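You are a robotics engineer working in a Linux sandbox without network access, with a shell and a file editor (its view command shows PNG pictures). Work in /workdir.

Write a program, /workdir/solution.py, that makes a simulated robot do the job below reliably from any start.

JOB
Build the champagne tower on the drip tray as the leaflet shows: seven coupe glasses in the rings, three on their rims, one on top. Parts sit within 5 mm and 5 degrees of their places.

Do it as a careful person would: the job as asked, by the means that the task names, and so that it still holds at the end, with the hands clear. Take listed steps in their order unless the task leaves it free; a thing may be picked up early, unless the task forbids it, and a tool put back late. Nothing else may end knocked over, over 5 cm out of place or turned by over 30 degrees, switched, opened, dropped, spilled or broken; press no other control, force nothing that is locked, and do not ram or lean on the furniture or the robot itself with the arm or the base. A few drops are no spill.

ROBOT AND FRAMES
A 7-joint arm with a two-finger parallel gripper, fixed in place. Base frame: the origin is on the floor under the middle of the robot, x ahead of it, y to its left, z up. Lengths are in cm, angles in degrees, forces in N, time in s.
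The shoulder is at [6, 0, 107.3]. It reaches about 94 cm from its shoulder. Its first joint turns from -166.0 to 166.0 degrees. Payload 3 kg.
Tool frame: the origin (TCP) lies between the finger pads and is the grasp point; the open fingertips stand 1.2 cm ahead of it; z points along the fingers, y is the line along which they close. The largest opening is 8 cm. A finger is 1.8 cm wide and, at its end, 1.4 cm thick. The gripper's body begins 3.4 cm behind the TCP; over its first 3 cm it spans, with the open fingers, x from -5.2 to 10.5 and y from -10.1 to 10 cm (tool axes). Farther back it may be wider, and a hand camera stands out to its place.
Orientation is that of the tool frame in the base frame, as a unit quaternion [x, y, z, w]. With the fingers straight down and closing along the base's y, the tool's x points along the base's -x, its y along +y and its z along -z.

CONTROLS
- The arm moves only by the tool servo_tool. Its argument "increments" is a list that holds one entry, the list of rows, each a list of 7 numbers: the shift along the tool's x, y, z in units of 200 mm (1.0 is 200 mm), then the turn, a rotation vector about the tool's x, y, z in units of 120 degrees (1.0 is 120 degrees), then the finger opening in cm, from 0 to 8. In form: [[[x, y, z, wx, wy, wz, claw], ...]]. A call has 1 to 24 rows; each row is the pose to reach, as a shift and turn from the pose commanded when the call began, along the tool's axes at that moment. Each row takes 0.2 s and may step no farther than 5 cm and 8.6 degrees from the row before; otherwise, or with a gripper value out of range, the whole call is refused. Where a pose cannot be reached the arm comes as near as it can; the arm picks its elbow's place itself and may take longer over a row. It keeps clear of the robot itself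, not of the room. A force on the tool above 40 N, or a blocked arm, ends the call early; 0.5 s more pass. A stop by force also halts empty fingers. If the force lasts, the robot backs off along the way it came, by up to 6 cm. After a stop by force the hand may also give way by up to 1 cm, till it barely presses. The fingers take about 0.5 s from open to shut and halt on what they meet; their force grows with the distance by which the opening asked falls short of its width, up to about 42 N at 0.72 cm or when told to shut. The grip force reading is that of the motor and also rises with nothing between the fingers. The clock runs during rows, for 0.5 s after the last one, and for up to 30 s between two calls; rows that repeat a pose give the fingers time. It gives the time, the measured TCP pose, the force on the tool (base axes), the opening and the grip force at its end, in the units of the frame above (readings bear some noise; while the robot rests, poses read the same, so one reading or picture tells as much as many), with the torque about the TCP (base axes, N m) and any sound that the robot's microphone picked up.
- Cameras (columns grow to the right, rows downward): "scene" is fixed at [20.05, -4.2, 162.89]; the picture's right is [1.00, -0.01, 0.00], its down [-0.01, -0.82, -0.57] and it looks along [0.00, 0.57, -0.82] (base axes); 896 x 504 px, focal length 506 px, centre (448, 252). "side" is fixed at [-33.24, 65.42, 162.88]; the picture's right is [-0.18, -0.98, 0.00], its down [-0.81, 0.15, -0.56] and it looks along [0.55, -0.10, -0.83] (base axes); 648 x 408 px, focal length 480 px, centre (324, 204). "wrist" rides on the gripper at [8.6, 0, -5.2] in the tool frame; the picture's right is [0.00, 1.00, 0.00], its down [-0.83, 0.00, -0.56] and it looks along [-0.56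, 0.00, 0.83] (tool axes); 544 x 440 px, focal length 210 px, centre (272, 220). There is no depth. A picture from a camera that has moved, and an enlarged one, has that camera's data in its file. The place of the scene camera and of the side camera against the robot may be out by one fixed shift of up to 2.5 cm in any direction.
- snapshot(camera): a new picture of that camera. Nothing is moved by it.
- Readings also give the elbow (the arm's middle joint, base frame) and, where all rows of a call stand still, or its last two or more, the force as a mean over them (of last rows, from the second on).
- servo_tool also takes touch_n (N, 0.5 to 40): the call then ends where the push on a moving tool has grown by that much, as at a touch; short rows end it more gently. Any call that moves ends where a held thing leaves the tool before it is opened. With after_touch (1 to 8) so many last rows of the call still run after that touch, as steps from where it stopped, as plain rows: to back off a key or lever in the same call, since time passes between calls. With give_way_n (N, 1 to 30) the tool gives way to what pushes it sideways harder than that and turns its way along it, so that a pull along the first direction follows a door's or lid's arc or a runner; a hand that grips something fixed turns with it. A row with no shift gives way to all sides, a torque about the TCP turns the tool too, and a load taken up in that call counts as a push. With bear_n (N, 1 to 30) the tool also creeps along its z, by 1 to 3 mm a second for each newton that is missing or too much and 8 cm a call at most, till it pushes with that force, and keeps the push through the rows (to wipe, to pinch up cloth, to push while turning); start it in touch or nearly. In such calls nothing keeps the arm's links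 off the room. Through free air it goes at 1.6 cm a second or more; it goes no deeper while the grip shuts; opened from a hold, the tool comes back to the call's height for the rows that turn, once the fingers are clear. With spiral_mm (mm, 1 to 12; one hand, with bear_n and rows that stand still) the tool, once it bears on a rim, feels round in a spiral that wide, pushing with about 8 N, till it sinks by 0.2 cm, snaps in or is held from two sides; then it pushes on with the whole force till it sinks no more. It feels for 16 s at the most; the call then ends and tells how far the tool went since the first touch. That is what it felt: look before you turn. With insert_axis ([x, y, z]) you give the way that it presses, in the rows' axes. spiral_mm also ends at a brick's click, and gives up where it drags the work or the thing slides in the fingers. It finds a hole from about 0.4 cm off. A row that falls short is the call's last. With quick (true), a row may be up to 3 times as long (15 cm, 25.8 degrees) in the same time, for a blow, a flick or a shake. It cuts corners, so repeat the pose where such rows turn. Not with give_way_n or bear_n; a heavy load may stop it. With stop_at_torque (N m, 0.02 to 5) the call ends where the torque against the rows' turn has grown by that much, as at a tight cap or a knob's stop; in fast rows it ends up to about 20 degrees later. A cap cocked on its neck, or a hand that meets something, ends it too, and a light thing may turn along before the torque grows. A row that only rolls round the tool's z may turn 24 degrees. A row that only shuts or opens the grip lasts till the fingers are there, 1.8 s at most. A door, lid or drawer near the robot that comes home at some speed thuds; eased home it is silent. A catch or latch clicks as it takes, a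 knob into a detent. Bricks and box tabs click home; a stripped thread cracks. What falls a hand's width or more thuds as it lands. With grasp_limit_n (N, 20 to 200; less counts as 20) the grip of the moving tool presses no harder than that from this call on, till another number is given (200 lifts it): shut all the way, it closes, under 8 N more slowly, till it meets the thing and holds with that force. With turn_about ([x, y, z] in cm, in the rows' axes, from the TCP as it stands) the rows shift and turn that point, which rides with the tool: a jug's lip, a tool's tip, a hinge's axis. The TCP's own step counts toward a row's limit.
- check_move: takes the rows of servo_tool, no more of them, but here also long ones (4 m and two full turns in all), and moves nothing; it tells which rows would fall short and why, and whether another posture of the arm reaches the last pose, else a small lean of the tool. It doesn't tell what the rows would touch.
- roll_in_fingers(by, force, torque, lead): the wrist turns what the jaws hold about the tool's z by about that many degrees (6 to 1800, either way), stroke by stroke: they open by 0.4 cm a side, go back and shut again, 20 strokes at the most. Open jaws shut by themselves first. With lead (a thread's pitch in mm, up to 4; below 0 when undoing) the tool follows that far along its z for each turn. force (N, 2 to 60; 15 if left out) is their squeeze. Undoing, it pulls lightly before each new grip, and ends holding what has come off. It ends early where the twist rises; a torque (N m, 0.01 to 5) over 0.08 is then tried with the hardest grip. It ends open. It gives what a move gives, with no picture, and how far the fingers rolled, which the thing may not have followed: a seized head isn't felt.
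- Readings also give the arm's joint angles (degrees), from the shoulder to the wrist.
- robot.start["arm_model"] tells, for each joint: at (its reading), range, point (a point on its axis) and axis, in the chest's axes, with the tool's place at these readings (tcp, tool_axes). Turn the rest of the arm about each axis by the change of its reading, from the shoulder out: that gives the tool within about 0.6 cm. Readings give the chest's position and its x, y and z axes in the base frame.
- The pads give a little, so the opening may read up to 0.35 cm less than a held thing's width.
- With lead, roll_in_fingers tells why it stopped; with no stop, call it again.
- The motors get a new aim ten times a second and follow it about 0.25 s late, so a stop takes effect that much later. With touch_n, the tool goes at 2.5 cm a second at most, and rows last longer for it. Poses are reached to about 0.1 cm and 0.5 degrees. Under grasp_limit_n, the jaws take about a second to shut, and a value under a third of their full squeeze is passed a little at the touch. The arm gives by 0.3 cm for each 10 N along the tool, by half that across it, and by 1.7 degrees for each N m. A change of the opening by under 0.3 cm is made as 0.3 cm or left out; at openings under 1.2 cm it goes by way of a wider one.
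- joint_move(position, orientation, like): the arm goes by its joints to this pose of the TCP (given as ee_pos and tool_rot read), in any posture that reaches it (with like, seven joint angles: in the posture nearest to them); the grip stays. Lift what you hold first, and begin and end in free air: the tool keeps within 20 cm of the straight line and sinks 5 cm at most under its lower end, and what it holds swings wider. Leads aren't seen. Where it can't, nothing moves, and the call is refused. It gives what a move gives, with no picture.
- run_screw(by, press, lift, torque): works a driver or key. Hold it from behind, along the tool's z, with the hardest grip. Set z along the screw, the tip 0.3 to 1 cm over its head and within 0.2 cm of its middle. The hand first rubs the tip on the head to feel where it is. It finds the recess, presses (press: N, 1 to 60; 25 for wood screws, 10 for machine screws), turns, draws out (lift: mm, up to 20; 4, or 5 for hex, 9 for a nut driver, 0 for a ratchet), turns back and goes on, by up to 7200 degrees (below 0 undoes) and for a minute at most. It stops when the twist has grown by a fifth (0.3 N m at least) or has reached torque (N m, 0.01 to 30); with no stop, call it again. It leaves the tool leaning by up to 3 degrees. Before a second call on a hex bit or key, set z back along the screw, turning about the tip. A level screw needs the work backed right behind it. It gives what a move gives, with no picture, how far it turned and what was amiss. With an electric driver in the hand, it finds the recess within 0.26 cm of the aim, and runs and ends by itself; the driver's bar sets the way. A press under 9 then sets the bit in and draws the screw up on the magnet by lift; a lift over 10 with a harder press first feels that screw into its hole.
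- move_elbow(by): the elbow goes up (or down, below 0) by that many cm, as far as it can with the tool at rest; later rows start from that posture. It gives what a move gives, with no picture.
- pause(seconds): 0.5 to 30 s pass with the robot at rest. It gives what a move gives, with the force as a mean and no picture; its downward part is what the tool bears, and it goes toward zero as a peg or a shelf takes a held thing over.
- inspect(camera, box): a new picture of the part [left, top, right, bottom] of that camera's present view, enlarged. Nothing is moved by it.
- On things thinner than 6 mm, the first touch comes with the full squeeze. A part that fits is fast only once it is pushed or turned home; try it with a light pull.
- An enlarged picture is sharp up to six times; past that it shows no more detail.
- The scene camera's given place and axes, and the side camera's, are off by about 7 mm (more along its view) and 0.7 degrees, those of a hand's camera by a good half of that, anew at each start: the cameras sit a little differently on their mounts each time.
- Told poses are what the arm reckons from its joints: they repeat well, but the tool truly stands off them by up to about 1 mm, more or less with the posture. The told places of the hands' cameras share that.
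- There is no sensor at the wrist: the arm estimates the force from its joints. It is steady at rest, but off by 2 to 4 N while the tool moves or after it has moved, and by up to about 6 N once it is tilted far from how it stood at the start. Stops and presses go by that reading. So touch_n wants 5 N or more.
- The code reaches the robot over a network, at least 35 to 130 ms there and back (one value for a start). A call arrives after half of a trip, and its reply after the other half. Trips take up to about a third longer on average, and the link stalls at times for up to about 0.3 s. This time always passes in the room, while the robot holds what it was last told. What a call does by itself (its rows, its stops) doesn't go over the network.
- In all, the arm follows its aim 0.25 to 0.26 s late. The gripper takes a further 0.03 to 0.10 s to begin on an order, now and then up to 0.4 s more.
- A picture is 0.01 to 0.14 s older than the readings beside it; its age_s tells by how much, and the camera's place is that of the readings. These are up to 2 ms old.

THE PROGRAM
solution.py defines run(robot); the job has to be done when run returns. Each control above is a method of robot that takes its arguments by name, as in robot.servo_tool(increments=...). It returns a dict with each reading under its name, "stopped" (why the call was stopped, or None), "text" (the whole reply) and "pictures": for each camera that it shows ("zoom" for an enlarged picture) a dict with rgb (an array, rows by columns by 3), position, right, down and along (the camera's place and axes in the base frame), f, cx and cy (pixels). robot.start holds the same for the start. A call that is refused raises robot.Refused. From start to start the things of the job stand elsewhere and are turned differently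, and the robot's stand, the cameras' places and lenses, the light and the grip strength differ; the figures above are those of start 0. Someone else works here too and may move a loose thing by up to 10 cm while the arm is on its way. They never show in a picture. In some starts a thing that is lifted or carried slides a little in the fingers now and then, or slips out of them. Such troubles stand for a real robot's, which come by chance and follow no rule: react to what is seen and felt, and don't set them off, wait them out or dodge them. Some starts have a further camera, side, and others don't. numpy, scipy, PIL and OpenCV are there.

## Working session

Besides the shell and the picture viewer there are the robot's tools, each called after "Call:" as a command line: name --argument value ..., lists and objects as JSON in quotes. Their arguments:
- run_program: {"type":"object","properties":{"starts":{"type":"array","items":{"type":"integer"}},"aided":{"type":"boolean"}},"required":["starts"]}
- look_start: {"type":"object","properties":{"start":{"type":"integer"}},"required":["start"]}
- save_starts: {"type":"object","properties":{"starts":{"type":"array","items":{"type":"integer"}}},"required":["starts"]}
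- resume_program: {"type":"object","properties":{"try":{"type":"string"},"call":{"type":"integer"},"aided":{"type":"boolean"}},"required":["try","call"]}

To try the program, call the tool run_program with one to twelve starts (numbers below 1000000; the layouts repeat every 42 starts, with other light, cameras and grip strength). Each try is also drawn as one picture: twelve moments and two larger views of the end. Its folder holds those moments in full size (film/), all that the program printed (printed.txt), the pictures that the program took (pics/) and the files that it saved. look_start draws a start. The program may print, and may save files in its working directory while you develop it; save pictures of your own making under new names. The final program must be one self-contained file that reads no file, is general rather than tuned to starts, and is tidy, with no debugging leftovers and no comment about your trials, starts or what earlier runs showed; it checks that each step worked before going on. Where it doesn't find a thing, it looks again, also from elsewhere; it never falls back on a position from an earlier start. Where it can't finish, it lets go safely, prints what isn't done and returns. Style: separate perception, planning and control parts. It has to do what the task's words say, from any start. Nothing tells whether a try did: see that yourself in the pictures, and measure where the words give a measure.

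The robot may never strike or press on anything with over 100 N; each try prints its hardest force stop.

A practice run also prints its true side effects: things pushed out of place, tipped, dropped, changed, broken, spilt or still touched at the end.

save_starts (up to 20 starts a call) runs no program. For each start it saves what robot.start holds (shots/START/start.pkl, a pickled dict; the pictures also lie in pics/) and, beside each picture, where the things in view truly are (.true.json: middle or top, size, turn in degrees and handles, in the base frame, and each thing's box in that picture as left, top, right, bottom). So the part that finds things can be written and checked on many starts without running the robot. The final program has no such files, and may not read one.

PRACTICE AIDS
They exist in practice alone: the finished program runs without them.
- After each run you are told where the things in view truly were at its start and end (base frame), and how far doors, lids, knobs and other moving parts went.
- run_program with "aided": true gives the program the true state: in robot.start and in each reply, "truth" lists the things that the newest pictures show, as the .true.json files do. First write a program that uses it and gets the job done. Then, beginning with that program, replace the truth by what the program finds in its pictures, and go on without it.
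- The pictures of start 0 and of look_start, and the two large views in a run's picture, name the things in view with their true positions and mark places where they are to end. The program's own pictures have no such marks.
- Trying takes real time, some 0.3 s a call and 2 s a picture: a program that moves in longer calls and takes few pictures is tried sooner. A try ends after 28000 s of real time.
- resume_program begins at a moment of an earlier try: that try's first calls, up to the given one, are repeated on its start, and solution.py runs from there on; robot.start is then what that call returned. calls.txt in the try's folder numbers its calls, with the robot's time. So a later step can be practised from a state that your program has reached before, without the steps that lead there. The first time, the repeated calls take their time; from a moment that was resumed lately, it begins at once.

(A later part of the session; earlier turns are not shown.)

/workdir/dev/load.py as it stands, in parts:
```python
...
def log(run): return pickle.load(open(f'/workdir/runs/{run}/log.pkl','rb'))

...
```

```bash
cd /workdir; cat src/0_head.py src/2_poses.py src/3b_plan.py
```

```text
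"""Build a champagne tower of eleven coupes (7 + 3 + 1) on the drip tray.

Perception fits the tray's rings and the glasses' gold rims in the pictures and carves out the
free room; planning picks slots, grips and ways; control moves the arm and checks every step.
Lengths are in cm and angles in degrees. A glass's place is the middle of its foot's underside.
"""
from collections import Counter
from contextlib import suppress
from dataclasses import dataclass, field
from functools import cached_property

import cv2
import numpy as np
from scipy import ndimage
from scipy.optimize import least_squares
from scipy.spatial.transform import Rotation

UP = np.array([0.0, 0.0, 1.0])

GLASS_HEIGHT = 8.8
GLASS_RADIUS = 3.65
GOLD_HEIGHT = 8.72          # middle line of the gold band
GOLD_RADIUS = 3.53
FOOT_RADIUS = 2.92
FOOT_EDGE = 0.1             # height of the foot's outline
STEM = (1.0, 4.5)           # heights between which the stem is thin
WALL_FLARE = 7.0            # slope of the bowl's wall at the rim
WALL_RADIUS = 3.45
DEEPEST = 2.2               # hold under the rim; lower down, the bowl is too steep for the pads
LYING_TILT = 85.0           # of a glass that rests on its rim and its foot

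TRAY_RADIUS = 12.9          # heights of the tray count from the table
TRAY_HEIGHT = 1.9
TRAY_FLOOR = 0.5
RING_TOP = 0.93
RING_RADIUS = 3.37
RING_PITCH = 7.6

LEAFLET_WIDTH = 42.0
LEAFLET_DEPTH = 19.5
LEAFLET_HEIGHT = 26.5
LEAFLET_SLOPE = 2.0         # rise of its face for each cm back

TALLEST = 30.0              # room left over the table for things not seen yet
HANGING_DEPTH = 10.0        # room left for things that hang on the wall
HANGING_ABOVE = 17.0
ROOM_HALF = 70              # how far from the tray the room is mapped
ROOM_HEIGHT = 70


class Trouble(Exception):
    """A step did not work as planned."""


class Slip(Trouble):
    def __init__(self):
        super().__init__("the glass has slipped out of the fingers")


def unit(angle):
    """Level unit vectors with the given headings."""
    a = np.radians(angle)
    return np.stack([np.cos(a), np.sin(a), np.zeros_like(a)], -1)


def heading(vector):
    return np.degrees(np.arctan2(vector[..., 1], vector[..., 0]))


def level_distance(a, b):
    return np.linalg.norm((np.asarray(a) - b)[..., :2], axis=-1)


def without(feet, foot):
    return [other for other in feet if np.linalg.norm(other - foot) > 2.0]


def stands_on(upper, lower):
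    return abs(upper[2] - lower[2] - GLASS_HEIGHT) < 1.0 and level_distance(upper, lower) < 1.5 * GLASS_RADIUS


def overlap(foot, other):
    return abs(foot[2] - other[2]) < 1.0 and level_distance(foot, other) < 2 * GLASS_RADIUS


def off_tray(foot, tray):
    return level_distance(foot, tray.centre) > TRAY_RADIUS + 2.0


def wrap(angle, period=360.0):
    return (angle + period / 2) % period - period / 2


def turn(rotation_vector):
    return Rotation.from_rotvec(np.array(rotation_vector, float), degrees=True).as_matrix()


def turning(start, end):
    """The shortest turn from one direction to another."""
    pivot = np.cross(start, end)
    length = np.linalg.norm(pivot)
    return turn(pivot / (length + 1e-12) * np.degrees(np.arctan2(length, start @ end)))


def turn_vector(matrix):
    return Rotation.from_matrix(matrix).as_rotvec(degrees=True)


def circle(centre, radius, axis=UP, count=60):
    return centre + radius * unit(np.arange(count) * 360.0 / count) @ turning(UP, axis).T


@dataclass(frozen=True, eq=False)
class Tray:
    centre: np.ndarray      # on the table
    yaw: float              # heading of one outer ring

    def rings(self):
        return self.centre + np.vstack([np.zeros(3), RING_PITCH * unit(self.yaw + 60.0 * np.arange(6))])


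@dataclass(frozen=True, eq=False)
class Leaflet:
    edge: np.ndarray        # middle of its front edge on the table
    yaw: float              # heading of one who reads it


@dataclass(frozen=True, eq=False)
class Glass:
    foot: np.ndarray
    axis: np.ndarray = field(default_factory=UP.copy)

    @cached_property
    def axes(self):
        """The shortest turn from upright."""
        return turning(UP, self.axis)

    @property
    def tilt(self):
        return float(np.degrees(np.arccos(np.clip(self.axis[2], -1, 1))))

    @property
    def fallen(self):
        return self.tilt > 35.0

    @property
    def top(self):
        return self.foot + GLASS_HEIGHT * self.axis

    @property
    def middle(self):
        return self.foot + GLASS_HEIGHT / 2 * self.axis

    @property
    def outline(self):
        return self.hoops([(0.0, FOOT_RADIUS), (0.0, 1.0), (6.0, 3.3), (GLASS_HEIGHT, GLASS_RADIUS)], 12)

    @property
    def plumb_foot(self):
        """The foot of an upright glass with the same rim."""
        return self.top - GLASS_HEIGHT * UP

    def hoops(self, sizes, count):
        """So many points on each of some circles round its axis, given as (height, radius)."""
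        return np.vstack([circle(self.foot + height * self.axis, radius, self.axis, count) for height, radius in sizes])


def lying(spot, yaw, tilt=LYING_TILT):
    """A glass with the edge of its foot on the table, its middle over the spot and its mouth at this heading."""
    sine, cosine = np.sin(np.radians(tilt)), np.cos(np.radians(tilt))
    return Glass(spot + sine * (FOOT_RADIUS * UP - GLASS_HEIGHT / 2 * unit(yaw)), sine * unit(yaw) + cosine * UP)


def stand_ins(fallen, tray):
    """Feet of upright glasses that together take up the room of the fallen ones."""
    return [np.array([*(glass.foot + height * glass.axis)[:2], tray.centre[2]])
            for glass in fallen for height in (1.5, GLASS_HEIGHT - 2.0)]


# ---------------------------------------------------------------------------------------------
# Planning: poses and ways
# ---------------------------------------------------------------------------------------------

def pointing_down(yaw):
    """Axes of the tool with the fingers straight down and the camera's side at this heading."""
    return np.column_stack([unit(yaw), unit(yaw - 90.0), -UP])


@dataclass(frozen=True, eq=False)
class Pose:
    place: np.ndarray
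    axes: np.ndarray

    def shifted(self, shift):
        return Pose(self.place + shift, self.axes)

    def at_height(self, z):
        return Pose(np.array([*self.place[:2], z]), self.axes)


class Ways:
    """Ways that swing about the shoulder and never turn the wrist across its stop."""

    WRIST_STOP = 45.0       # heading of the camera's side against the arm that the wrist can't pass

    def __init__(self, shoulder):
        self.shoulder = shoulder

    def wrist_turn(self, yaw, swing):
        return (yaw - swing - self.WRIST_STOP) % 360 + self.WRIST_STOP

    def numbers(self, pose):
        """Heading and distance from the shoulder, height, wrist turn, and the tool's lean."""
        lean = turning(-UP, pose.axes[:, 2])
        yaw, swing = heading(lean.T @ pose.axes[:, 0]), heading(pose.place - self.shoulder)
        return np.array([swing, level_distance(pose.place, self.shoulder), pose.place[2], self.wrist_turn(yaw, swing),
                         *turn_vector(pointing_down(yaw).T @ pose.axes)])

    def pose(self, numbers):
        swing, distance, z, wrist = numbers[:4]
        place = np.array([*(self.shoulder + distance * unit(swing))[:2], z])
        return Pose(place, pointing_down(swing + wrist) @ turn(numbers[4:]))

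    def between(self, start, goal, shares):
        a, b = self.numbers(start), self.numbers(goal)
        return [self.pose(a + (b - a) * share) for share in shares]

    def steps(self, start, goal, shift, angle):
        """How many even steps of at most this shift and angle the way takes."""
        poses = self.between(start, goal, np.linspace(0, 1, 5))
        return 4 * max(max(np.linalg.norm(b.place - a.place) / shift,
                           np.linalg.norm(turn_vector(a.axes.T @ b.axes)) / angle) for a, b in zip(poses, poses[1:]))

    def sample(self, start, goal, shift, angle):
        count = max(1, int(np.ceil(self.steps(start, goal, shift, angle))))
        return self.between(start, goal, np.arange(1, count + 1) / count)



# ---------------------------------------------------------------------------------------------
# Planning: grips, clearances and transfers
# ---------------------------------------------------------------------------------------------

@dataclass(frozen=True)
class Grip:
    """A hold from above: across the bowl (side 0), or with the bowl's wall between the fingers.

    The bowl widens to its rim, so the deeper it lies in the fingers, the safer it is.
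    """
    side: int
    lean: float             # of the tool, about the line along which the fingers close
    depth: float = 0.8      # of the grasp point under the rim
    flex: float = -90.0     # least angle of the wrist; near 0 a turning tool swings the elbow aside

    @property
    def opening(self):
        return 2.4 if self.side else 8.0

    @property
    def closing(self):
        return 0.0 if self.side else 6.0

    @property
    def cost(self):
        leaning = 0.006 * abs(self.lean) + 0.02 * max(0.0, abs(self.lean) - 35.0)
        return 0.3 * abs(self.side) + 0.7 * (DEEPEST - self.depth) + leaning

    def holds(self, width):
        return 0.08 < width < 0.8 if self.side else 6.4 < width < 7.5

    def roll(self, glass, yaws):
        """How far these yaws take the tool off the top of a glass that lies."""
        return np.abs(wrap(yaws - heading(glass.axis) - 180.0 * (self.lean < 0)))

    def pose(self, glass, yaw):
        """The yaw counts as if the glass stood upright.

        A tool that leans far stays short of the glass's middle, which keeps the palm off the rim.
        """
        flat, short = pointing_down(yaw), np.clip((abs(self.lean) - 36.0) / 29.0, 0.0, 0.75)
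        place = (GLASS_HEIGHT - self.depth) * UP + self.side * WALL_RADIUS * flat[:, 1]
        place = place + short * (UP - np.sign(self.lean) * flat[:, 0])
        axes = flat @ turn([self.side * WALL_FLARE, 0.0, 0.0]) @ turn([0.0, self.lean, 0.0])
        return Pose(glass.foot + glass.axes @ place, glass.axes @ axes)

    def hover(self, pose):
        """The pose from which the fingers slide down into this one. Their tips are clear of the rim there."""
        closing = pose.axes[:, 1] * (self.side == 0)
        return pose.shifted((self.depth + 3.7) * (UP - closing[2] * closing))


class FootGrip(Grip):
    """A hold on a glass that lies, with the upper edge of its foot between the fingers."""

    def roll(self, glass, yaws):
        return super().roll(glass, yaws - 90.0 * self.side)

    def pose(self, glass, yaw):
        inward = unit(yaw - 90.0 * self.side)
        place = FOOT_EDGE * UP - (FOOT_RADIUS - 0.6) * inward
        axes = np.column_stack([unit(yaw), self.side * UP, inward])
        return Pose(glass.foot + glass.axes @ place, glass.axes @ axes)

    def hover(self, pose):
        return pose.shifted(-4.5 * pose.axes[:, 2])


GRIPS = [*(Grip(0, lean, DEEPEST) for lean in (0, 9, 18, -12)), Grip(0, 26, 1.9), Grip(0, 35, 1.45),
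         *(Grip(0, lean) for lean in (0, 12, -12, 24, 35, 44, 52)), Grip(1, 0, 0.5), Grip(-1, 0, 0.5)]
RIGHTING_GRIPS = [Grip(0, lean, flex=28.0) for lean in (-35, -45, -52, -58, 50, 57, 65, 75)]
LAYING_GRIPS = [Grip(0, LYING_TILT), Grip(0, -LYING_TILT), FootGrip(1, 0), FootGrip(-1, 0)]
YAWS = np.arange(0.0, 360.0, 5.0)


@dataclass(frozen=True, eq=False)
class Transfer:
    source: Glass
    target: Glass
    grip: Grip
    pick_yaw: float
    place_yaw: float

    @property
    def pick_pose(self):
        return self.grip.pose(self.source, self.pick_yaw)

    @property
    def place_pose(self):
        return self.grip.pose(self.target, self.place_yaw)


@dataclass(frozen=True, eq=False)
class Held:
    """A glass in the fingers, as it was at one pose of the tool."""
    glass: Glass
    pose: Pose

    def at(self, pose):
        rotation = pose.axes @ self.pose.axes.T
        return Glass(pose.place + rotation @ (self.glass.foot - self.pose.place), rotation @ self.glass.axis)


def box_points(low, high):
    """Points on the faces of a box."""
    ticks = [np.linspace(a, b, int((b - a) / 2.2) + 2) for a, b in zip(low, high)]
    points = np.stack(np.meshgrid(*ticks), -1).reshape(-1, 3)
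    return points[np.any((points == low) | (points == high), 1)]


def finger_points(opening):
    return np.array([[x, side * (opening / 2 + share * thickness), z] for x in (-0.9, 0.0, 0.9) for side in (-1, 1)
                     for share in (0, 1) for z, thickness in ((1.2, 1.4), (-0.8, 1.8), (-3.0, 2.5))])


def glass_gap(points, feet):
    """The distance of points from the nearest glass."""
    gap = np.full(points.shape[:-1], 99.0)
    for foot in feet:
        out, above = level_distance(points, foot) - GLASS_RADIUS, points[..., 2] - foot[2] - GLASS_HEIGHT
        depth = np.minimum(np.maximum(out, above), 0)
        gap = np.minimum(gap, np.hypot(np.maximum(out, 0), np.maximum(above, 0)) + depth)
    return gap


class Space:
    """Rates poses by how clear the arm stays: below 0 is too close, 1 is at ease."""

    HAND = np.vstack([box_points((-2.3, -10.3, -10.0), (2.3, 10.3, -3.4)),
                      box_points((-5.2, -3.3, -10.0), (10.5, 3.3, -4.2))])
    BASE_RADIUS = 9.0
    RIM_ALLOWANCE = 0.3     # the hand may come this much nearer over rims than beside them: heights are known best

    def __init__(self, kinematics, tray, room):
        self.kinematics = kinematics
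        grid = plane(tray.centre, ROOM_HALF, 1.0)
        self.origin = grid[0, 0]
        base = level_distance(grid, kinematics.shoulder)[..., None] < self.BASE_RADIUS
        base = base & (tray.centre[2] + np.arange(ROOM_HEIGHT) < kinematics.shoulder[2] + self.BASE_RADIUS)
        self.gaps = ndimage.distance_transform_edt(~(room | base)) - 0.5

    def room_gap(self, points):
        return ndimage.map_coordinates(self.gaps, np.moveaxis(points - self.origin, -1, 0), order=1, mode="nearest")

    def arm_balls(self, joints):
        """Balls that cover the wrist and the forearm: middles and radii."""
        points, axes, _, tool_axes = self.kinematics.forward(joints)
        elbow, wrist, flange = points[:, 3], points[:, 4], points[:, 6]
        balls = [(flange - length * tool_axes[:, :, 2], 5.0) for length in (3, 8, 13)]
        balls += [(wrist + length * axes[:, 5], 5.5) for length in (-1.5, 3.5)]
        balls += [(wrist + share * (elbow - wrist) + aside * axes[:, 5], 6.0)
                  for share, aside in ((0.15, 4.0), (0.3, 3.0), (0.45, 0.0), (0.6, 0.0), (0.8, 0.0), (1.0, 0.0))]
        return np.stack([middle for middle, _ in balls], 1), np.array([radius for _, radius in balls])

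    def ease(self, poses, grip, feet, load=None):
        """The load is what the hand carries, as points in the tool's frame."""
        joints, reached = self.kinematics.inverse(poses)
        ease = np.full(len(poses), -9.0)
        if not reached.any():
            return ease
        _, _, places, axes = self.kinematics.forward(joints[reached])
        parts = [(finger_points(grip.opening), 0.6, 0.0), (self.HAND, 0.8, self.RIM_ALLOWANCE)]
        parts += [] if load is None else [(load, 1.5, 0.0)]
        parts = [(places[:, None] + points @ axes.transpose(0, 2, 1), 0.0, *margins) for points, *margins in parts]
        parts.append((*self.arm_balls(joints[reached]), 3.0, 0.0))
        ease[reached] = np.min([np.minimum(glass_gap(points + allowance * UP, feet) - radii - least,
                                           (self.room_gap(points) - radii - 0.3) / 3.7).min(1)
                                for points, radii, least, allowance in parts], 0)
        bend = np.minimum(joints[:, 3] - Kinematics.LEAST_BEND, joints[:, 5] - grip.flex)
        return np.minimum(ease, np.minimum(bend / 20.0, 1.0))


def seating(pose, glass, target):
    """The pose that stands the glass, held so at the given pose, upright on the target."""
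    righting = glass.axes.T if glass.tilt > 1.5 else np.eye(3)
    return Pose(target + righting @ (pose.place - glass.foot), righting @ pose.axes)


def overhead_pose(kinematics, point):
    """A pose from which the hand camera looks straight down from the point, or from as near it as it gets."""
    swing, wanted = heading(point - kinematics.shoulder), level_distance(point, kinematics.shoulder) - 4.0
    poses = [kinematics.ways.pose(np.array([swing, distance, point[2], 350.0, 0.0, 35.0, 0.0]))
             for distance in sorted(np.arange(20.0, 90.0, 2.0), key=lambda distance: abs(distance - wanted))]
    joints, reached = kinematics.inverse(poses)
    return poses[np.argmax(reached & (joints[:, 1] > -60) & (joints[:, 3] > 56))]


class Planner:
    """Chooses the order of the places, and for each one a glass, a grip and a way."""

    def __init__(self, space, tray, leaflet, shunned):
        """Poses near the shunned ones, at which something went wrong, are the last to be chosen."""
        self.space, self.tray, self.leaflet, self.shunned = space, tray, leaflet, shunned
        self.ways = space.kinematics.ways

    def slots(self):
        """The tower's places in the leaflet's order. The outer rings end where the hand has most room."""
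        centre, *outer = self.tray.rings() + TRAY_FLOOR * UP
        last = np.argmin([self.costs(Glass(ring), [centre, *outer]).min() + 0.01 * ring @ unit(self.leaflet.yaw)
                          for ring in outer])
        front = self.leaflet.yaw + 180.0
        front += wrap(self.tray.yaw + 30.0 - front, 60.0)
        second = centre + GLASS_HEIGHT * UP + RING_PITCH / np.sqrt(3) * unit(front + np.array([120.0, 240.0, 0.0]))
        return [centre, *outer[last + 1:], *outer[:last + 1], *second, centre + 2 * GLASS_HEIGHT * UP]

    def wrist_turns(self, glass):
        return self.ways.wrist_turn(YAWS, heading(glass.top - self.ways.shoulder))

    def costs(self, glass, feet, grips=GRIPS):
        """What it costs to hold a glass that is so placed, for each grip and yaw; infinite where it can't be done."""
        rows, off_middle = [], np.abs(self.wrist_turns(glass) - Ways.WRIST_STOP - 180.0)
        for grip in grips:
            poses = [grip.pose(glass, yaw) for yaw in YAWS]
            ease = self.space.ease(poses, grip, without(feet, glass.foot))
            cost = grip.cost + (1 - ease) ** 2 + 0.1 * (1 - ease) / np.maximum(ease, 0.01)
            for bad in self.shunned:
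                if np.linalg.norm(bad.place - poses[0].place) < 2 * GLASS_RADIUS:
                    twists = turn_vector(bad.axes.T @ np.array([pose.axes for pose in poses]))
                    cost += np.clip(1.5 - np.linalg.norm(twists, axis=1) / 40.0, 0.0, None)
            if glass.fallen:
                roll = grip.roll(glass, YAWS)
                cost = np.where(roll < 21.0, cost + 0.02 * roll, np.inf)
            rows.append(np.where((ease > 0) & (off_middle < 162.0), cost + 0.001 * off_middle, np.inf))
        return np.array(rows)

    def route(self, start, goal, grip, feet, heights, load=None):
        """The upper corners of the first roomy way that rises, swings over and sinks, or else of the roomiest."""
        best, enough = (0.0, None), min(0.35, 0.8 * self.space.ease([start, goal], grip, []).min())
        for z in heights[heights >= goal.place[2]]:
            up, over = start.at_height(z), goal.at_height(z)
            shafts = self.ways.sample(start, up, 3.0, 10.0) + self.ways.sample(goal, over, 3.0, 10.0)
            ease = min(self.space.ease(shafts, grip, []).min() + 0.1,
                       self.space.ease([up, *self.ways.sample(up, over, 2.0, 8.0)], grip, feet, load).min())
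            if ease > best[0]:
                best = (ease, (up, over))
            if ease > max(enough, 0.0):
                break
        return best[1]

    def empty_route(self, start, goal, feet):
        """The corners of a way for the open hand: straight there, or else by way of the tray."""
        heights = self.tray.centre[2] + np.array([34.0, 38.0, 30.0, 26.0, 22.0, 18.0, 15.0])
        if direct := self.route(start, goal, GRIPS[0], feet, heights):
            return direct
        facing = pointing_down(heading(self.tray.centre - self.ways.shoulder) + Ways.WRIST_STOP + 180.0)
        first = self.route(start, Pose(self.tray.centre, facing).at_height(heights.min()), GRIPS[0], feet, heights)
        second = first and self.route(first[1], goal, GRIPS[0], feet, heights)
        return second and first + second

    def loaded_route(self, start, goal, grip, glass, feet):
        """The lowest way for the glass that the hand holds at the start, clear even if it sinks in the fingers."""
        heights = max(start.place[2], goal.place[2]) + np.arange(3.0, 34.0, 2.0)
        load = np.vstack([glass.outline, glass.outline - (grip.depth - 0.6) * UP])
        return self.route(start, goal, grip, feet, heights, (load - start.place) @ start.axes)

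    def transfers(self, sources, targets, feet, grips=GRIPS):
        """Cheap transfers between (glass, costs) pairs that have a clear way, the cheapest first."""
        choices = []
        for source, pick_costs in sources:
            for target, place_costs in targets:
                twist = np.abs(self.wrist_turns(source)[:, None] - self.wrist_turns(target))
                total = pick_costs[:, :, None] + place_costs[:, None, :] + 0.002 * twist
                for grip, costs in zip(grips, total):
                    i, j = np.unravel_index(costs.argmin(), costs.shape)
                    if np.isfinite(costs[i, j]):
                        choices.append((costs[i, j], Transfer(source, target, grip, YAWS[i], YAWS[j])))
        for _, choice in sorted(choices, key=lambda pair: pair[0])[:16]:
            others = without(feet, choice.source.foot)
            if self.loaded_route(choice.pick_pose, choice.place_pose, choice.grip, choice.source, others):
                yield choice

    def best_transfer(self, sources, targets, feet, grips=GRIPS):
        return next(self.transfers(sources, targets, feet, grips), None)

    def free_spots(self, spots, feet, grips=GRIPS):
        """Those of the spots on the table at which a glass is easily fetched later, as (glass, costs) pairs."""
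        return [(glass, self.costs(glass, feet, grips)) for glass in map(Glass, spots)
                if glass_gap(glass.foot, feet) > GLASS_RADIUS + 1.0 and not self.is_awkward(glass)]

    def righting(self, glass, feet, spots):
        """A transfer that stands a fallen glass on a free spot, or None."""
        costs = self.costs(glass, feet, RIGHTING_GRIPS)
        if np.isinf(costs).all():
            return None
        return self.best_transfer([(glass, costs)], self.free_spots(spots, feet, RIGHTING_GRIPS), feet, RIGHTING_GRIPS)

    def laying(self, glass, feet, spots):
        """A transfer that lays a fallen glass along the table on a spot where it can be stood up, or None."""
        costs = self.costs(glass, feet, LAYING_GRIPS)
        if np.isinf(costs).all():
            return None
        targets = []
        for upright, standing_costs in self.free_spots(spots, feet, RIGHTING_GRIPS):
            for yaw in self.leaflet.yaw + np.array([45.0, 90.0, 135.0, 225.0, 270.0, 315.0]):
                target = lying(upright.foot, yaw)
                ends = np.array(stand_ins([target], self.tray))
                if off_tray(target.top, self.tray) and glass_gap(ends, feet).min() > GLASS_RADIUS + 1.0:
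                    later = (self.costs(target, feet, RIGHTING_GRIPS).min(1) + standing_costs.min(1)).min()
                    targets.append((target, self.costs(target, feet, LAYING_GRIPS) + later))
        return next((transfer for transfer in self.transfers([(glass, costs)], targets, feet, LAYING_GRIPS)
                     if self.righting(transfer.target, feet, spots)), None)

    def rescue(self, glass, feet, spots):
        """The next transfer that a fallen glass needs, or None. It can't be lifted from under another one."""
        if glass_gap(glass.outline, feet).min() < -0.3:
            return None
        return self.righting(glass, feet, spots) or self.laying(glass, feet, spots)

    def clearing(self, glass, standing, others, spots):
        """A transfer that takes a glass which is in the way farther from a fallen one, or None.

        If that glass stands in the tower, the tower comes down to it from the top.
        """
        def distance(foot):
            return level_distance(foot, glass.middle)

        def removal(foot):
            far = [spot for spot in spots if distance(spot) > max(16.0, distance(foot) + 3.0)]
            targets = [(target, costs - 0.02 * distance(target.foot)) for target, costs in self.free_spots(far, feet)]
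            return self.best_transfer([(Glass(foot), self.costs(Glass(foot), feet))], targets, feet)

        nearest, feet = sorted(standing, key=distance), standing + others + stand_ins([glass], self.tray)
        blocker = next((foot for count, foot in enumerate(nearest, 1)
                        if self.rescue(glass, nearest[count:] + others, spots)), None)
        if blocker is None:
            return None
        if off_tray(blocker, self.tray):
            return removal(blocker)
        uncovered = [foot for foot in standing
                     if not off_tray(foot, self.tray) and not any(stands_on(upper, foot) for upper in standing)]
        uncovered.sort(key=lambda foot: level_distance(foot, blocker) - 3.0 * foot[2])
        return next(filter(None, map(removal, uncovered)), None)

    def next_transfer(self, slot, loose, fallen, built, spots):
        """Fallen and awkward glasses go first, while the tower is low: to the slot, or to a free spot on the table.

        While they can't be taken, the glasses near them go first, if need be out of the tower.
        """
        standing = loose + built
        for glass in fallen:
            others = stand_ins([other for other in fallen if other is not glass], self.tray)
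            transfer = self.rescue(glass, standing + others, spots) or self.clearing(glass, standing, others, spots)
            if transfer:
                return transfer
        if any(glass_gap(glass.outline, [slot]).min() < 0.3 for glass in fallen):
            return None
        feet = standing + stand_ins(fallen, self.tray)
        sources = [(glass, self.costs(glass, feet)) for glass in map(Glass, loose)]
        direct = [(Glass(slot), self.costs(Glass(slot), feet))]
        astray = [(glass, costs) for glass, costs in sources if overlap(glass.foot, slot)]
        if astray:
            return self.best_transfer(astray, direct if len(astray) == 1 else self.free_spots(spots, feet), feet)
        awkward = [(glass, costs) for glass, costs in sources if self.is_awkward(glass)]
        waiting = [glass.top for glass in fallen] + [glass.top for glass, _ in awkward]
        blocking = [(glass, costs + 0.04 * min((level_distance(glass.foot, top) for top in waiting), default=0.0))
                    for glass, costs in sources]
        return (self.best_transfer(awkward, direct, feet)
                or awkward and self.best_transfer(awkward, self.free_spots(spots, feet), feet)
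                or self.best_transfer(blocking, direct, feet))

    def is_awkward(self, glass):
        """Whether the upright hand is ill at ease at this glass, whichever way it turns."""
        return self.costs(glass, [], GRIPS[:1]).min() > 0.45
```

```bash
cd /workdir; cat dev/load.py; python - <<'E'
import sys; sys.path.insert(0,'dev')
import pickle, numpy as np
L=pickle.load(open('runs/034_start47/log.pkl','rb'))
print(L.keys())
for n,name,kw,r in L['log']:
    if 205<=n<=240:
        if 'ee_pos' in r:
            print(n,name,len(kw.get('increments',[[]])[0]), np.round(r['ee_pos'],1), np.round(r['tool_rot'],2), np.round(r['joint angles'],0), (r.get('stopped') or '')[:200])
        else: print(n,name)
E
```

```text
import json,glob,cv2,pickle,numpy as np
def pic(f):
    d=json.load(open(f[:-4]+'.json')); d=dict(d); d['rgb']=cv2.imread(f)[...,::-1].copy(); return d
def pics(run,cam='wrist'): return sorted(glob.glob(f'/workdir/runs/{run}/pics/*_{cam}.png'),key=lambda f:int(f.split('/')[-1].split('_')[0]))
def log(run): return pickle.load(open(f'/workdir/runs/{run}/log.pkl','rb'))

def looks(run):
    """(call number, picture file, reply) of the wrist snapshots"""
    L=log(run); E=[(n,r) for n,name,k,r in L['log'] if name=='snapshot' and k['camera']=='wrist']; F=pics(run)[1:]
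    assert len(E)==len(F),(len(E),len(F))
    return [(n,f,r) for (n,r),f in zip(E,F)]
def survey_views(run):
    from lib import View
    S=log(run)['survey']; return [View(pic(f),S['mount']) for n,f,r in looks(run) if n<=S['n']]
dict_keys(['log', 'survey', 'start'])
205 servo_tool 3 [23.1 62.8 78.8] [-0.02  0.98 -0.15  0.16] [ 88.  48. -10.  88. -16.  59.  89.] 
206 servo_tool 7 [23.1 62.7 85.7] [-0.02  0.98 -0.16  0.16] [ 88.  41. -10.  90. -16.  65.  87.] 
207 servo_tool 9 [24.1 62.6 85.8] [-0.16  0.97 -0.13  0.11] [ 82.  38.  -5.  95. -16.  58.  69.] 
208 servo_tool 9 [25.1 62.5 85.7] [-0.31  0.94 -0.12  0.05] [ 76.  38.  -0.  95. -14.  56.  48.] 
209 servo_tool 9 [26.1 62.4 85.8] [-0.45  0.89 -0.13 -0.  ] [ 71.  40.   4.  91. -14.  61.  29.] 
210 servo_tool 9 [27.  62.4 85.8] [-0.57  0.8  -0.16 -0.05] [ 70.  43.   5.  85. -15.  69.  11.] 
211 servo_tool 9 [28.  62.2 85.8] [-0.68  0.7  -0.2  -0.09] [ 70.  47.   7.  78. -19.  77.  -5.] 
212 servo_tool 9 [29.  62.1 85.8] [ 0.76 -0.58  0.26  0.12] [ 71.  50.   7.  73. -26.  84. -20.] 
213 servo_tool 9 [30.  61.9 85.8] [ 0.82 -0.45  0.32  0.12] [ 74.  51.   6.  74. -36.  85. -32.] 
214 servo_tool 9 [31.  61.7 85.8] [ 0.86 -0.31  0.4   0.11] [ 76.  49.   4.  80. -47.  81. -40.] 
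215 servo_tool 9 [32.  61.5 85.9] [ 0.86 -0.17  0.47  0.08] [ 79.  46.   2.  89. -60.  74. -44.] 
216 servo_tool 9 [33.  61.4 85.8] [ 0.84 -0.04  0.54  0.03] [ 81.  42.  -2.  99. -76.  67. -43.] 
217 servo_tool 4 [33.  61.3 84.8] [ 0.84 -0.03  0.54  0.02] [ 81.  43.  -2.  99. -77.  66. -42.] 
218 servo_tool 24 [32.9 61.4 83.1] [ 0.84 -0.03  0.54  0.02] [ 81.  45.  -2.  98. -77.  66. -41.] stopped in row 18: the force on the tool changed by as much as was asked; the commanded pose now lies on the row's line, as far along as the tool got
219 servo_tool 3 [32.9 61.3 83.2] [ 0.84 -0.04  0.54  0.02] [ 81.  45.  -2.  98. -78.  66. -41.] 
220 servo_tool 6 [32.9 61.3 87.6] [ 0.84 -0.04  0.54  0.02] [ 81.  40.  -2. 100. -77.  67. -44.] 
221 servo_tool 6 [33.  61.3 93.4] [ 0.84 -0.04  0.54  0.02] [ 80.  33.  -1. 102. -75.  68. -48.] 
222 servo_tool 6 [33.  61.3 99.2] [ 0.84 -0.04  0.54  0.02] [ 80.  28.  -0. 103. -74.  70. -53.] 
223 servo_tool 7 [ 32.9  61.3 112.2] [ 0.84 -0.04  0.54  0.02] [ 79.  18.   2. 100. -70.  75. -66.] 
224 servo_tool 14 [ 33.1  61.2 112. ] [ 0.81 -0.44  0.34  0.19] [ 82.  58. -16.  26. -26. 124. -63.] 
225 servo_tool 6 [ 33.1  61.3 112. ] [ 0.84 -0.33  0.4   0.16] [ 89.  41. -16.  60. -35. 105. -65.] 
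226 servo_tool 3 [ 33.1  61.3 112.1] [ 0.84 -0.33  0.4   0.16] [ 89.  41. -16.  60. -35. 105. -65.] 
227 servo_tool 6 [ 33.1  61.3 116.6] [ 0.84 -0.33  0.4   0.16] [ 89.  42. -17.  52. -36. 110. -70.] 
228 servo_tool 13 [ 34.1  59.3 116.1] [ 0.8  -0.44  0.34  0.19] [ 87.  55. -32.  30. -16. 124. -67.] 
229 servo_tool 5 [ 33.3  61.  116.5] [ 0.83 -0.35  0.39  0.17] [ 97.  47. -36.  49. -22. 110. -73.] 
230 joint_move 0 [ 33.3  61.  116.4] [ 0.84 -0.35  0.4   0.16] [ 79.  43.   1.  48. -45. 116. -65.] 
231 servo_tool 24 [ 34.   59.2 116. ] [ 0.8  -0.44  0.35  0.19] [ 79.  54.  -6.  26. -36. 127. -64.] 
232 servo_tool 4 [ 33.5  60.6 116.3] [ 0.83 -0.37  0.38  0.17] [ 81.  44.  -5.  45. -40. 117. -65.] 
233 servo_tool 23 [ 34.1  59.3 116. ] [ 0.8  -0.44  0.35  0.19] [ 79.  54.  -6.  28. -36. 126. -63.] 
234 servo_tool 4 [ 33.5  60.6 116.5] [ 0.83 -0.37  0.38  0.17] [ 82.  45.  -7.  45. -39. 117. -66.] 
235 servo_tool 23 [ 34.   59.4 116.1] [ 0.81 -0.44  0.35  0.19] [ 80.  55.  -8.  25. -34. 127. -64.] 
236 servo_tool 4 [ 33.5  60.6 116.4] [ 0.83 -0.37  0.38  0.17] [ 82.  44.  -8.  46. -39. 116. -66.] 
237 servo_tool 23 [ 34.2  59.2 116.1] [ 0.8  -0.44  0.34  0.19] [ 81.  55. -15.  27. -29. 126. -65.] 
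238 servo_tool 4 [ 33.4  60.6 116.3] [ 0.83 -0.37  0.38  0.17] [ 84.  45. -10.  45. -38. 116. -66.] 
```

```bash
cd /workdir; cat dev/ed.py; cat dev/exp_tip.py dev/exp_drag.py; cat dev/hook.py; cat dev/sum.py
```

```text
def edit(p,pairs):
    s=open(p).read()
    for a,b in pairs:
        assert s.count(a)==1,(p,a,s.count(a))
        s=s.replace(a,b)
    open(p,'w').write(s)

# ======== experiment: lay glasses down on purpose, then let the program stand them up ========
def _tip(b,rng):
    P=b.planner; C=[]
    for f in b.loose:
        for yaw in np.arange(0,360,15.):
            d=-unit(yaw); land=f+8*d; others=without(b.feet,f); pivot=f+2.92*d
            room=min(P.space.room_gap(np.array([land+8*UP,land+4*d+8*UP])).min(), glass_gap(land+4*UP,others), glass_gap(land+3*d+4*UP,others), level_distance(land,b.tray.centre)-13)
            if room<3 or (land+4*d-b.tray.centre)@unit(P.leaflet.yaw)<-17: continue
            p=Grip(0,-12).pose(Glass(f),yaw); poses=[]
            for a in (0,12,24,36,44):
                R=turn(a*np.cross(UP,d)); poses.append(Pose(pivot+0.1*UP*(a>0)+R@(p.place-pivot),R@p.axes))
            if P.space.ease(poses,GRIPS[0],others).min()>0.15: C.append((room,f,yaw,poses))
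    if not C: return False
    room,f,yaw,poses=C[rng.integers(len(C))]; _p('TIP',room,f,yaw)
    b.go_over(poses[0].shifted(4.5*UP)); b.arm.move(poses[0].shifted(4.5*UP),speed=0.7); b.arm.move(poses[0],speed=0.3)
    b.arm.set_fingers(6.); b.spots=without(b.spots,f)+[f]
    try: b.arm.move(*poses[1:],speed=0.4)
    except Trouble as e: _p(e)
    b.arm.set_fingers(8.)
    b.arm.move(b.arm.aim.shifted(8*UP),speed=0.3)
    b.arm.rise_to(f[2]+38)
    if FULL: return b.take_stock(P.leaflet.yaw,[])
    b.loose=without(b.loose,f); d=-unit(yaw)
    V=b.surveyor.study(f+9*d,circle(f+9*d+3*UP,17.)); G=[t for t in _S['truth'] if t['name']=='coupe glass' and t['tilt']>40 and all(np.linalg.norm(np.array(t['centre'])-g.foot-4.4*g.axis)>2 for g in b.fallen)]
    fits=[fit_lying(V,lying(np.array([*G[0]['centre'][:2],f[2]]),h)) for h in yaw+180+np.arange(-40,41,6.)] if G else []
    if not fits: return b.take_stock(P.leaflet.yaw,[])
    g=max(fits,key=lambda x:x[1]+x[2])[0]; g=see_fallen(b.surveyor.study_glass(b.tray,g),b.tray,g)
    if g is None: return b.take_stock(P.leaflet.yaw,[])
    b.fallen.append(g)
_step=Builder.step; _rng=np.random.default_rng(SEED); _tipped=set()
def _st2(s):
    index=len(s.built)
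    if index in TIPS and index not in _tipped and not s.fallen:
        _tipped.add(index); _tip(s,_rng)
    return _step(s)
Builder.step=_st2

# ======== experiment: drag the tray aside without telling the program ========
def _drag(b):
    P=b.planner; T=b.tray; C=[]
    for a in np.arange(0,360,10.):
        d=unit(a); p=T.centre+10.3*d+2.35*UP; q=p+5.0*d; c=T.centre+3.6*d
        if any(level_distance(f,c)<16.3 for f in b.loose) or abs(d@unit(P.leaflet.yaw))>0.7 or any(level_distance(f,p)<7 for f in b.built.values()): continue
        for y in (a,a+180,a+90,a+270):
            poses=[Pose(x,pointing_down(y)) for x in (p,q)]
            pts=np.vstack([x.place+Space.HAND@x.axes.T for x in poses])
            if P.space.kinematics.inverse(poses)[1].all() and abs(P.ways.numbers(poses[0])[3]-225)<150:
                C.append((glass_gap(pts,b.feet).min(),a,poses))
    if not C or max(c[0] for c in C)<0.7: _p('NO DRAG'); return False
    gap,a,poses=max(C,key=lambda c:c[0]); _p('DRAG',gap,a)
    b.go_over(poses[0].shifted(12*UP)); b.arm.opening=0.; b.arm.move(poses[0].shifted(12*UP),poses[0],speed=0.5)
    try: b.arm.move(poses[1],speed=0.08)
    except Trouble as e: _p(e)
    b.arm.move(b.arm.aim.shifted(-0.5*unit(a)),speed=0.1); b.arm.rise_to(T.centre[2]+36); b.arm.opening=8.; b.arm.move(b.arm.aim)
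    _p('DRAGGED',[t['centre'] for t in _S['truth'] if t['name']=='drip tray']); return True
_step3=Builder.step; _dragged=set()
def _st3(s):
    index=len(s.built)
    for k,span in enumerate(DRAGS):
        if index in span and k not in _dragged and not s.fallen and _drag(s): _dragged.add(k)
    return _step3(s)
Builder.step=_st3


# ======== dev hook ========
import pickle as _pk, time as _tm, traceback as _tb
np.set_printoptions(precision=2,suppress=True,linewidth=250)
_LOG=[]; _OUT=open('dev.txt','w'); _S={'n':0,'truth':[]}
def _p(*a): print(f"[{_S['n']}]",*a,file=_OUT,flush=True)
class _Spy:
    def __init__(s,r): s._r=r; s.start=r.start; s.Refused=r.Refused
    def __getattr__(s,name):
        f=getattr(s._r,name)
        def g(**k):
            _S['n']+=1
            try: r=f(**k)
            except s._r.Refused as e: _p('REFUSED',name,e); raise
            if r.get('truth'): _S['truth']=r['truth']
            if 'ee_pos' in r: _S['r']=r
            _LOG.append((_S['n'],name,{a:b for a,b in k.items()},{a:b for a,b in r.items() if a!='pictures'}))
            if r.get('stopped') and 'as much as was asked' not in r['stopped']: _p('stop:',r['stopped'][:150],r.get('ee_pos'),r.get('wrist_force'),r.get('grip_width'))
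            if name in('joint_move','move_elbow'): _p(name,r['joint angles'])
            for l in r['text'].split('\n'):
                if any(w in l.lower() for w in('sound','heard','thud','short','microphone')): _p('check:' if name=='check_move' else 'text:',l[:200])
            return r
        return g
def _near(p):
    G=[t for t in _S['truth'] if t['name']=='coupe glass']
    if not G: return ''
    t=min(G,key=lambda t:np.linalg.norm(np.array(t['centre'])-p)); return f"err {p-np.array(t['centre'])} tilt {t['tilt']}"
def _wrap(cls,name,after):
    f=getattr(cls,name)
    def g(s,*a,**k):
        try: r=f(s,*a,**k)
        except Trouble as e: _p('TROUBLE in',name,e); raise
        after(s,r,*a); return r
    setattr(cls,name,g)
def _sv(s,r,*a):
    _p('tray',s.tray.centre,'%.1f'%s.tray.yaw,'mount',s.surveyor.mount,'leaflet',s.planner.leaflet.edge,s.planner.leaflet.yaw,len(s.loose),'loose',len(s.built),'built')
    _S['survey']=_S.get('survey') or dict(tray=(s.tray.centre,s.tray.yaw),mount=s.surveyor.mount,loose=list(s.loose),leaflet=(s.planner.leaflet.edge,s.planner.leaflet.yaw),heights=_S.get('H'),n=_S['n'])
_mh=map_room
def map_room(*a): R=_mh(*a); _S['H']=np.packbits(R); return R
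_wrap(Builder,'take_stock',_sv)
def _nt(s,T,slot,loose,fallen,built,*a):
    if T is None: return
    P=[T.pick_pose,T.place_pose]
    _p('PLAN',len(built),'slot' if T.target.foot is slot else 'RIGHT %s roll %.0f'%('lay' if T.target.fallen else 'up',T.grip.roll(T.source,T.pick_yaw)) if T.source.fallen else 'STAGE',T.grip,T.source.foot,'r%.0f'%level_distance(T.source.foot,s.ways.shoulder),'->',T.target.foot,'psi',np.array([s.ways.numbers(p)[3] for p in P]).round(),'ease',s.space.ease(P,T.grip,without(loose+built,T.source.foot)))
_wrap(Planner,'next_transfer',_nt)
_ct=Surveyor.study_tower
def _st(s,tray): _S['tv']=_ct(s,tray); return _S['tv']
Surveyor.study_tower=_st
def _cht(s,r):
    _p('TOWER',sorted(s.built),'astray',r,'tray',[tray_in_place(v,s.tray) for v in _S['tv']])
    _p('   sup',' '.join('%d:'%i+'/'.join('%.0f'%(100*fit_standing(v,sl)[1]) for v in _S['tv']) for i,sl in enumerate(s.slots)))
    _p('   off',np.array([level_distance(f,s.slots[i]) for i,f in sorted(s.built.items())]))
_wrap(Builder,'check_tower',_cht)
_wrap(Builder,'approach',lambda s,r:_p('  see','MOVED' if r is None else f'{r.foot-s.transfer.source.foot} tilt {r.tilt:.1f} {_near(r.foot+4.4*r.axis)}'))
_wrap(Builder,'pick',lambda s,r,g:_p('  grip',s.arm.width,s.arm.reading['grasp_force'],s.arm.reading['joint angles']))
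_fg=follow_held
def follow_held(view,guess,h):
    g,sup=_fg(view,guess,h); _p('  held d',g.foot-guess.foot,'tilt %.1f sup %.2f'%(g.tilt,sup),_near(g.foot+4.4*g.axis),'w',_S['r']['grip_width']); return g,sup
_wrap(Builder,'place',lambda s,r,t,y:_p('  placed off',r.foot-t.foot,'%.1f'%r.tilt,'target',_near(t.foot+4.4*UP)))
_wrap(Builder,'set_down',lambda s,r,t,y:_p('  STOOD',r.foot-t.foot,'tilt %.0f'%r.tilt,_near(r.foot+4.4*r.axis)))
_cr=Arm.creep
def _cr2(s,*g):
    _cr(s,*g); _p('  crept',s.drift()[1],s.reading['joint angles'],_near(s.pose.place))
Arm.creep=_cr2
_wrap(Builder,'touch_down',lambda s,r,seat:_p('  touch',r,'%.2f'%(s.arm.pose.place[2]-seat.place[2]),s.arm.reading['wrist_force']))
_fr=fit_lying
def fit_lying(v,g,*a):
    r=_fr(v,g,*a); _S.setdefault('fr',[]).append('%.0f/%.0f'%(100*r[1],100*r[2]))
    if a: _p('  confirm',_S['fr'][-1],r[0].top-g.top)
    return r
_sf=see_fallen
def see_fallen(v,tray,rough):
    _S['fr']=[]; g=_sf(v,tray,rough); _p('FALLEN rough',rough.foot+4.4*rough.axis,_near(rough.foot+4.4*rough.axis),'->',g and f'tilt {g.tilt:.1f} {_near(g.foot+4.4*g.axis)}','sup',' '.join(_S['fr'])); return g
_run=run
def run(robot):
    t=_tm.time()
    try: _run(_Spy(robot))
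    except Exception: _p(_tb.format_exc()); raise
    finally:
        _p('real %.0f s'%(_tm.time()-t)); _pk.dump(dict(log=_LOG,survey=_S.get('survey'),start={a:b for a,b in robot.start.items() if a!='pictures'}),open('log.pkl','wb'))
"""short account of runs: python dev/sum.py 012"""
import sys,glob,re,pickle,numpy as np
np.set_printoptions(precision=2,suppress=True)
for d in sorted(glob.glob(f'/workdir/runs/{sys.argv[1]}_*'),key=lambda d:int(d.split('start')[1])):
    try: T=open(d+'/dev.txt').read().split('\n')
    except: print(d,'no log'); continue
    vec=lambda l,k:np.array(re.search(k+r' \[([^\]]*)\]',l).group(1).split(),float)
    off=[np.linalg.norm(vec(l,'placed off')) for l in T if 'placed off' in l]
    err=[np.linalg.norm(vec(l,'err')[:2]) for l in T if 'placed off' in l and 'err' in l]
    tz=[float(l.split()[3]) for l in T if '  touch' in l]
    print(d.split('/')[-1],open(d+'/printed.txt').read().strip().split('\n')[-1][:90],'| off %.2f true %.2f touch %.2f..%.2f'%(max(off,default=0),max(err,default=0),min(tz,default=0),max(tz,default=0)),T[-2])
    for l in T:
        odd=any(w in l for w in('TROUBLE','MOVED','STAGE','RIGHT','STOOD','FALLEN','stop:','text:','Error','touch False'))
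        if '  held' in l: odd=np.linalg.norm(vec(l,'held d'))>0.25 or float(l.split('sup ')[1][:4])<0.5
        if 'placed off' in l: odd=np.linalg.norm(vec(l,'placed off'))>0.2
        if odd: print('    ',l[:190])
```

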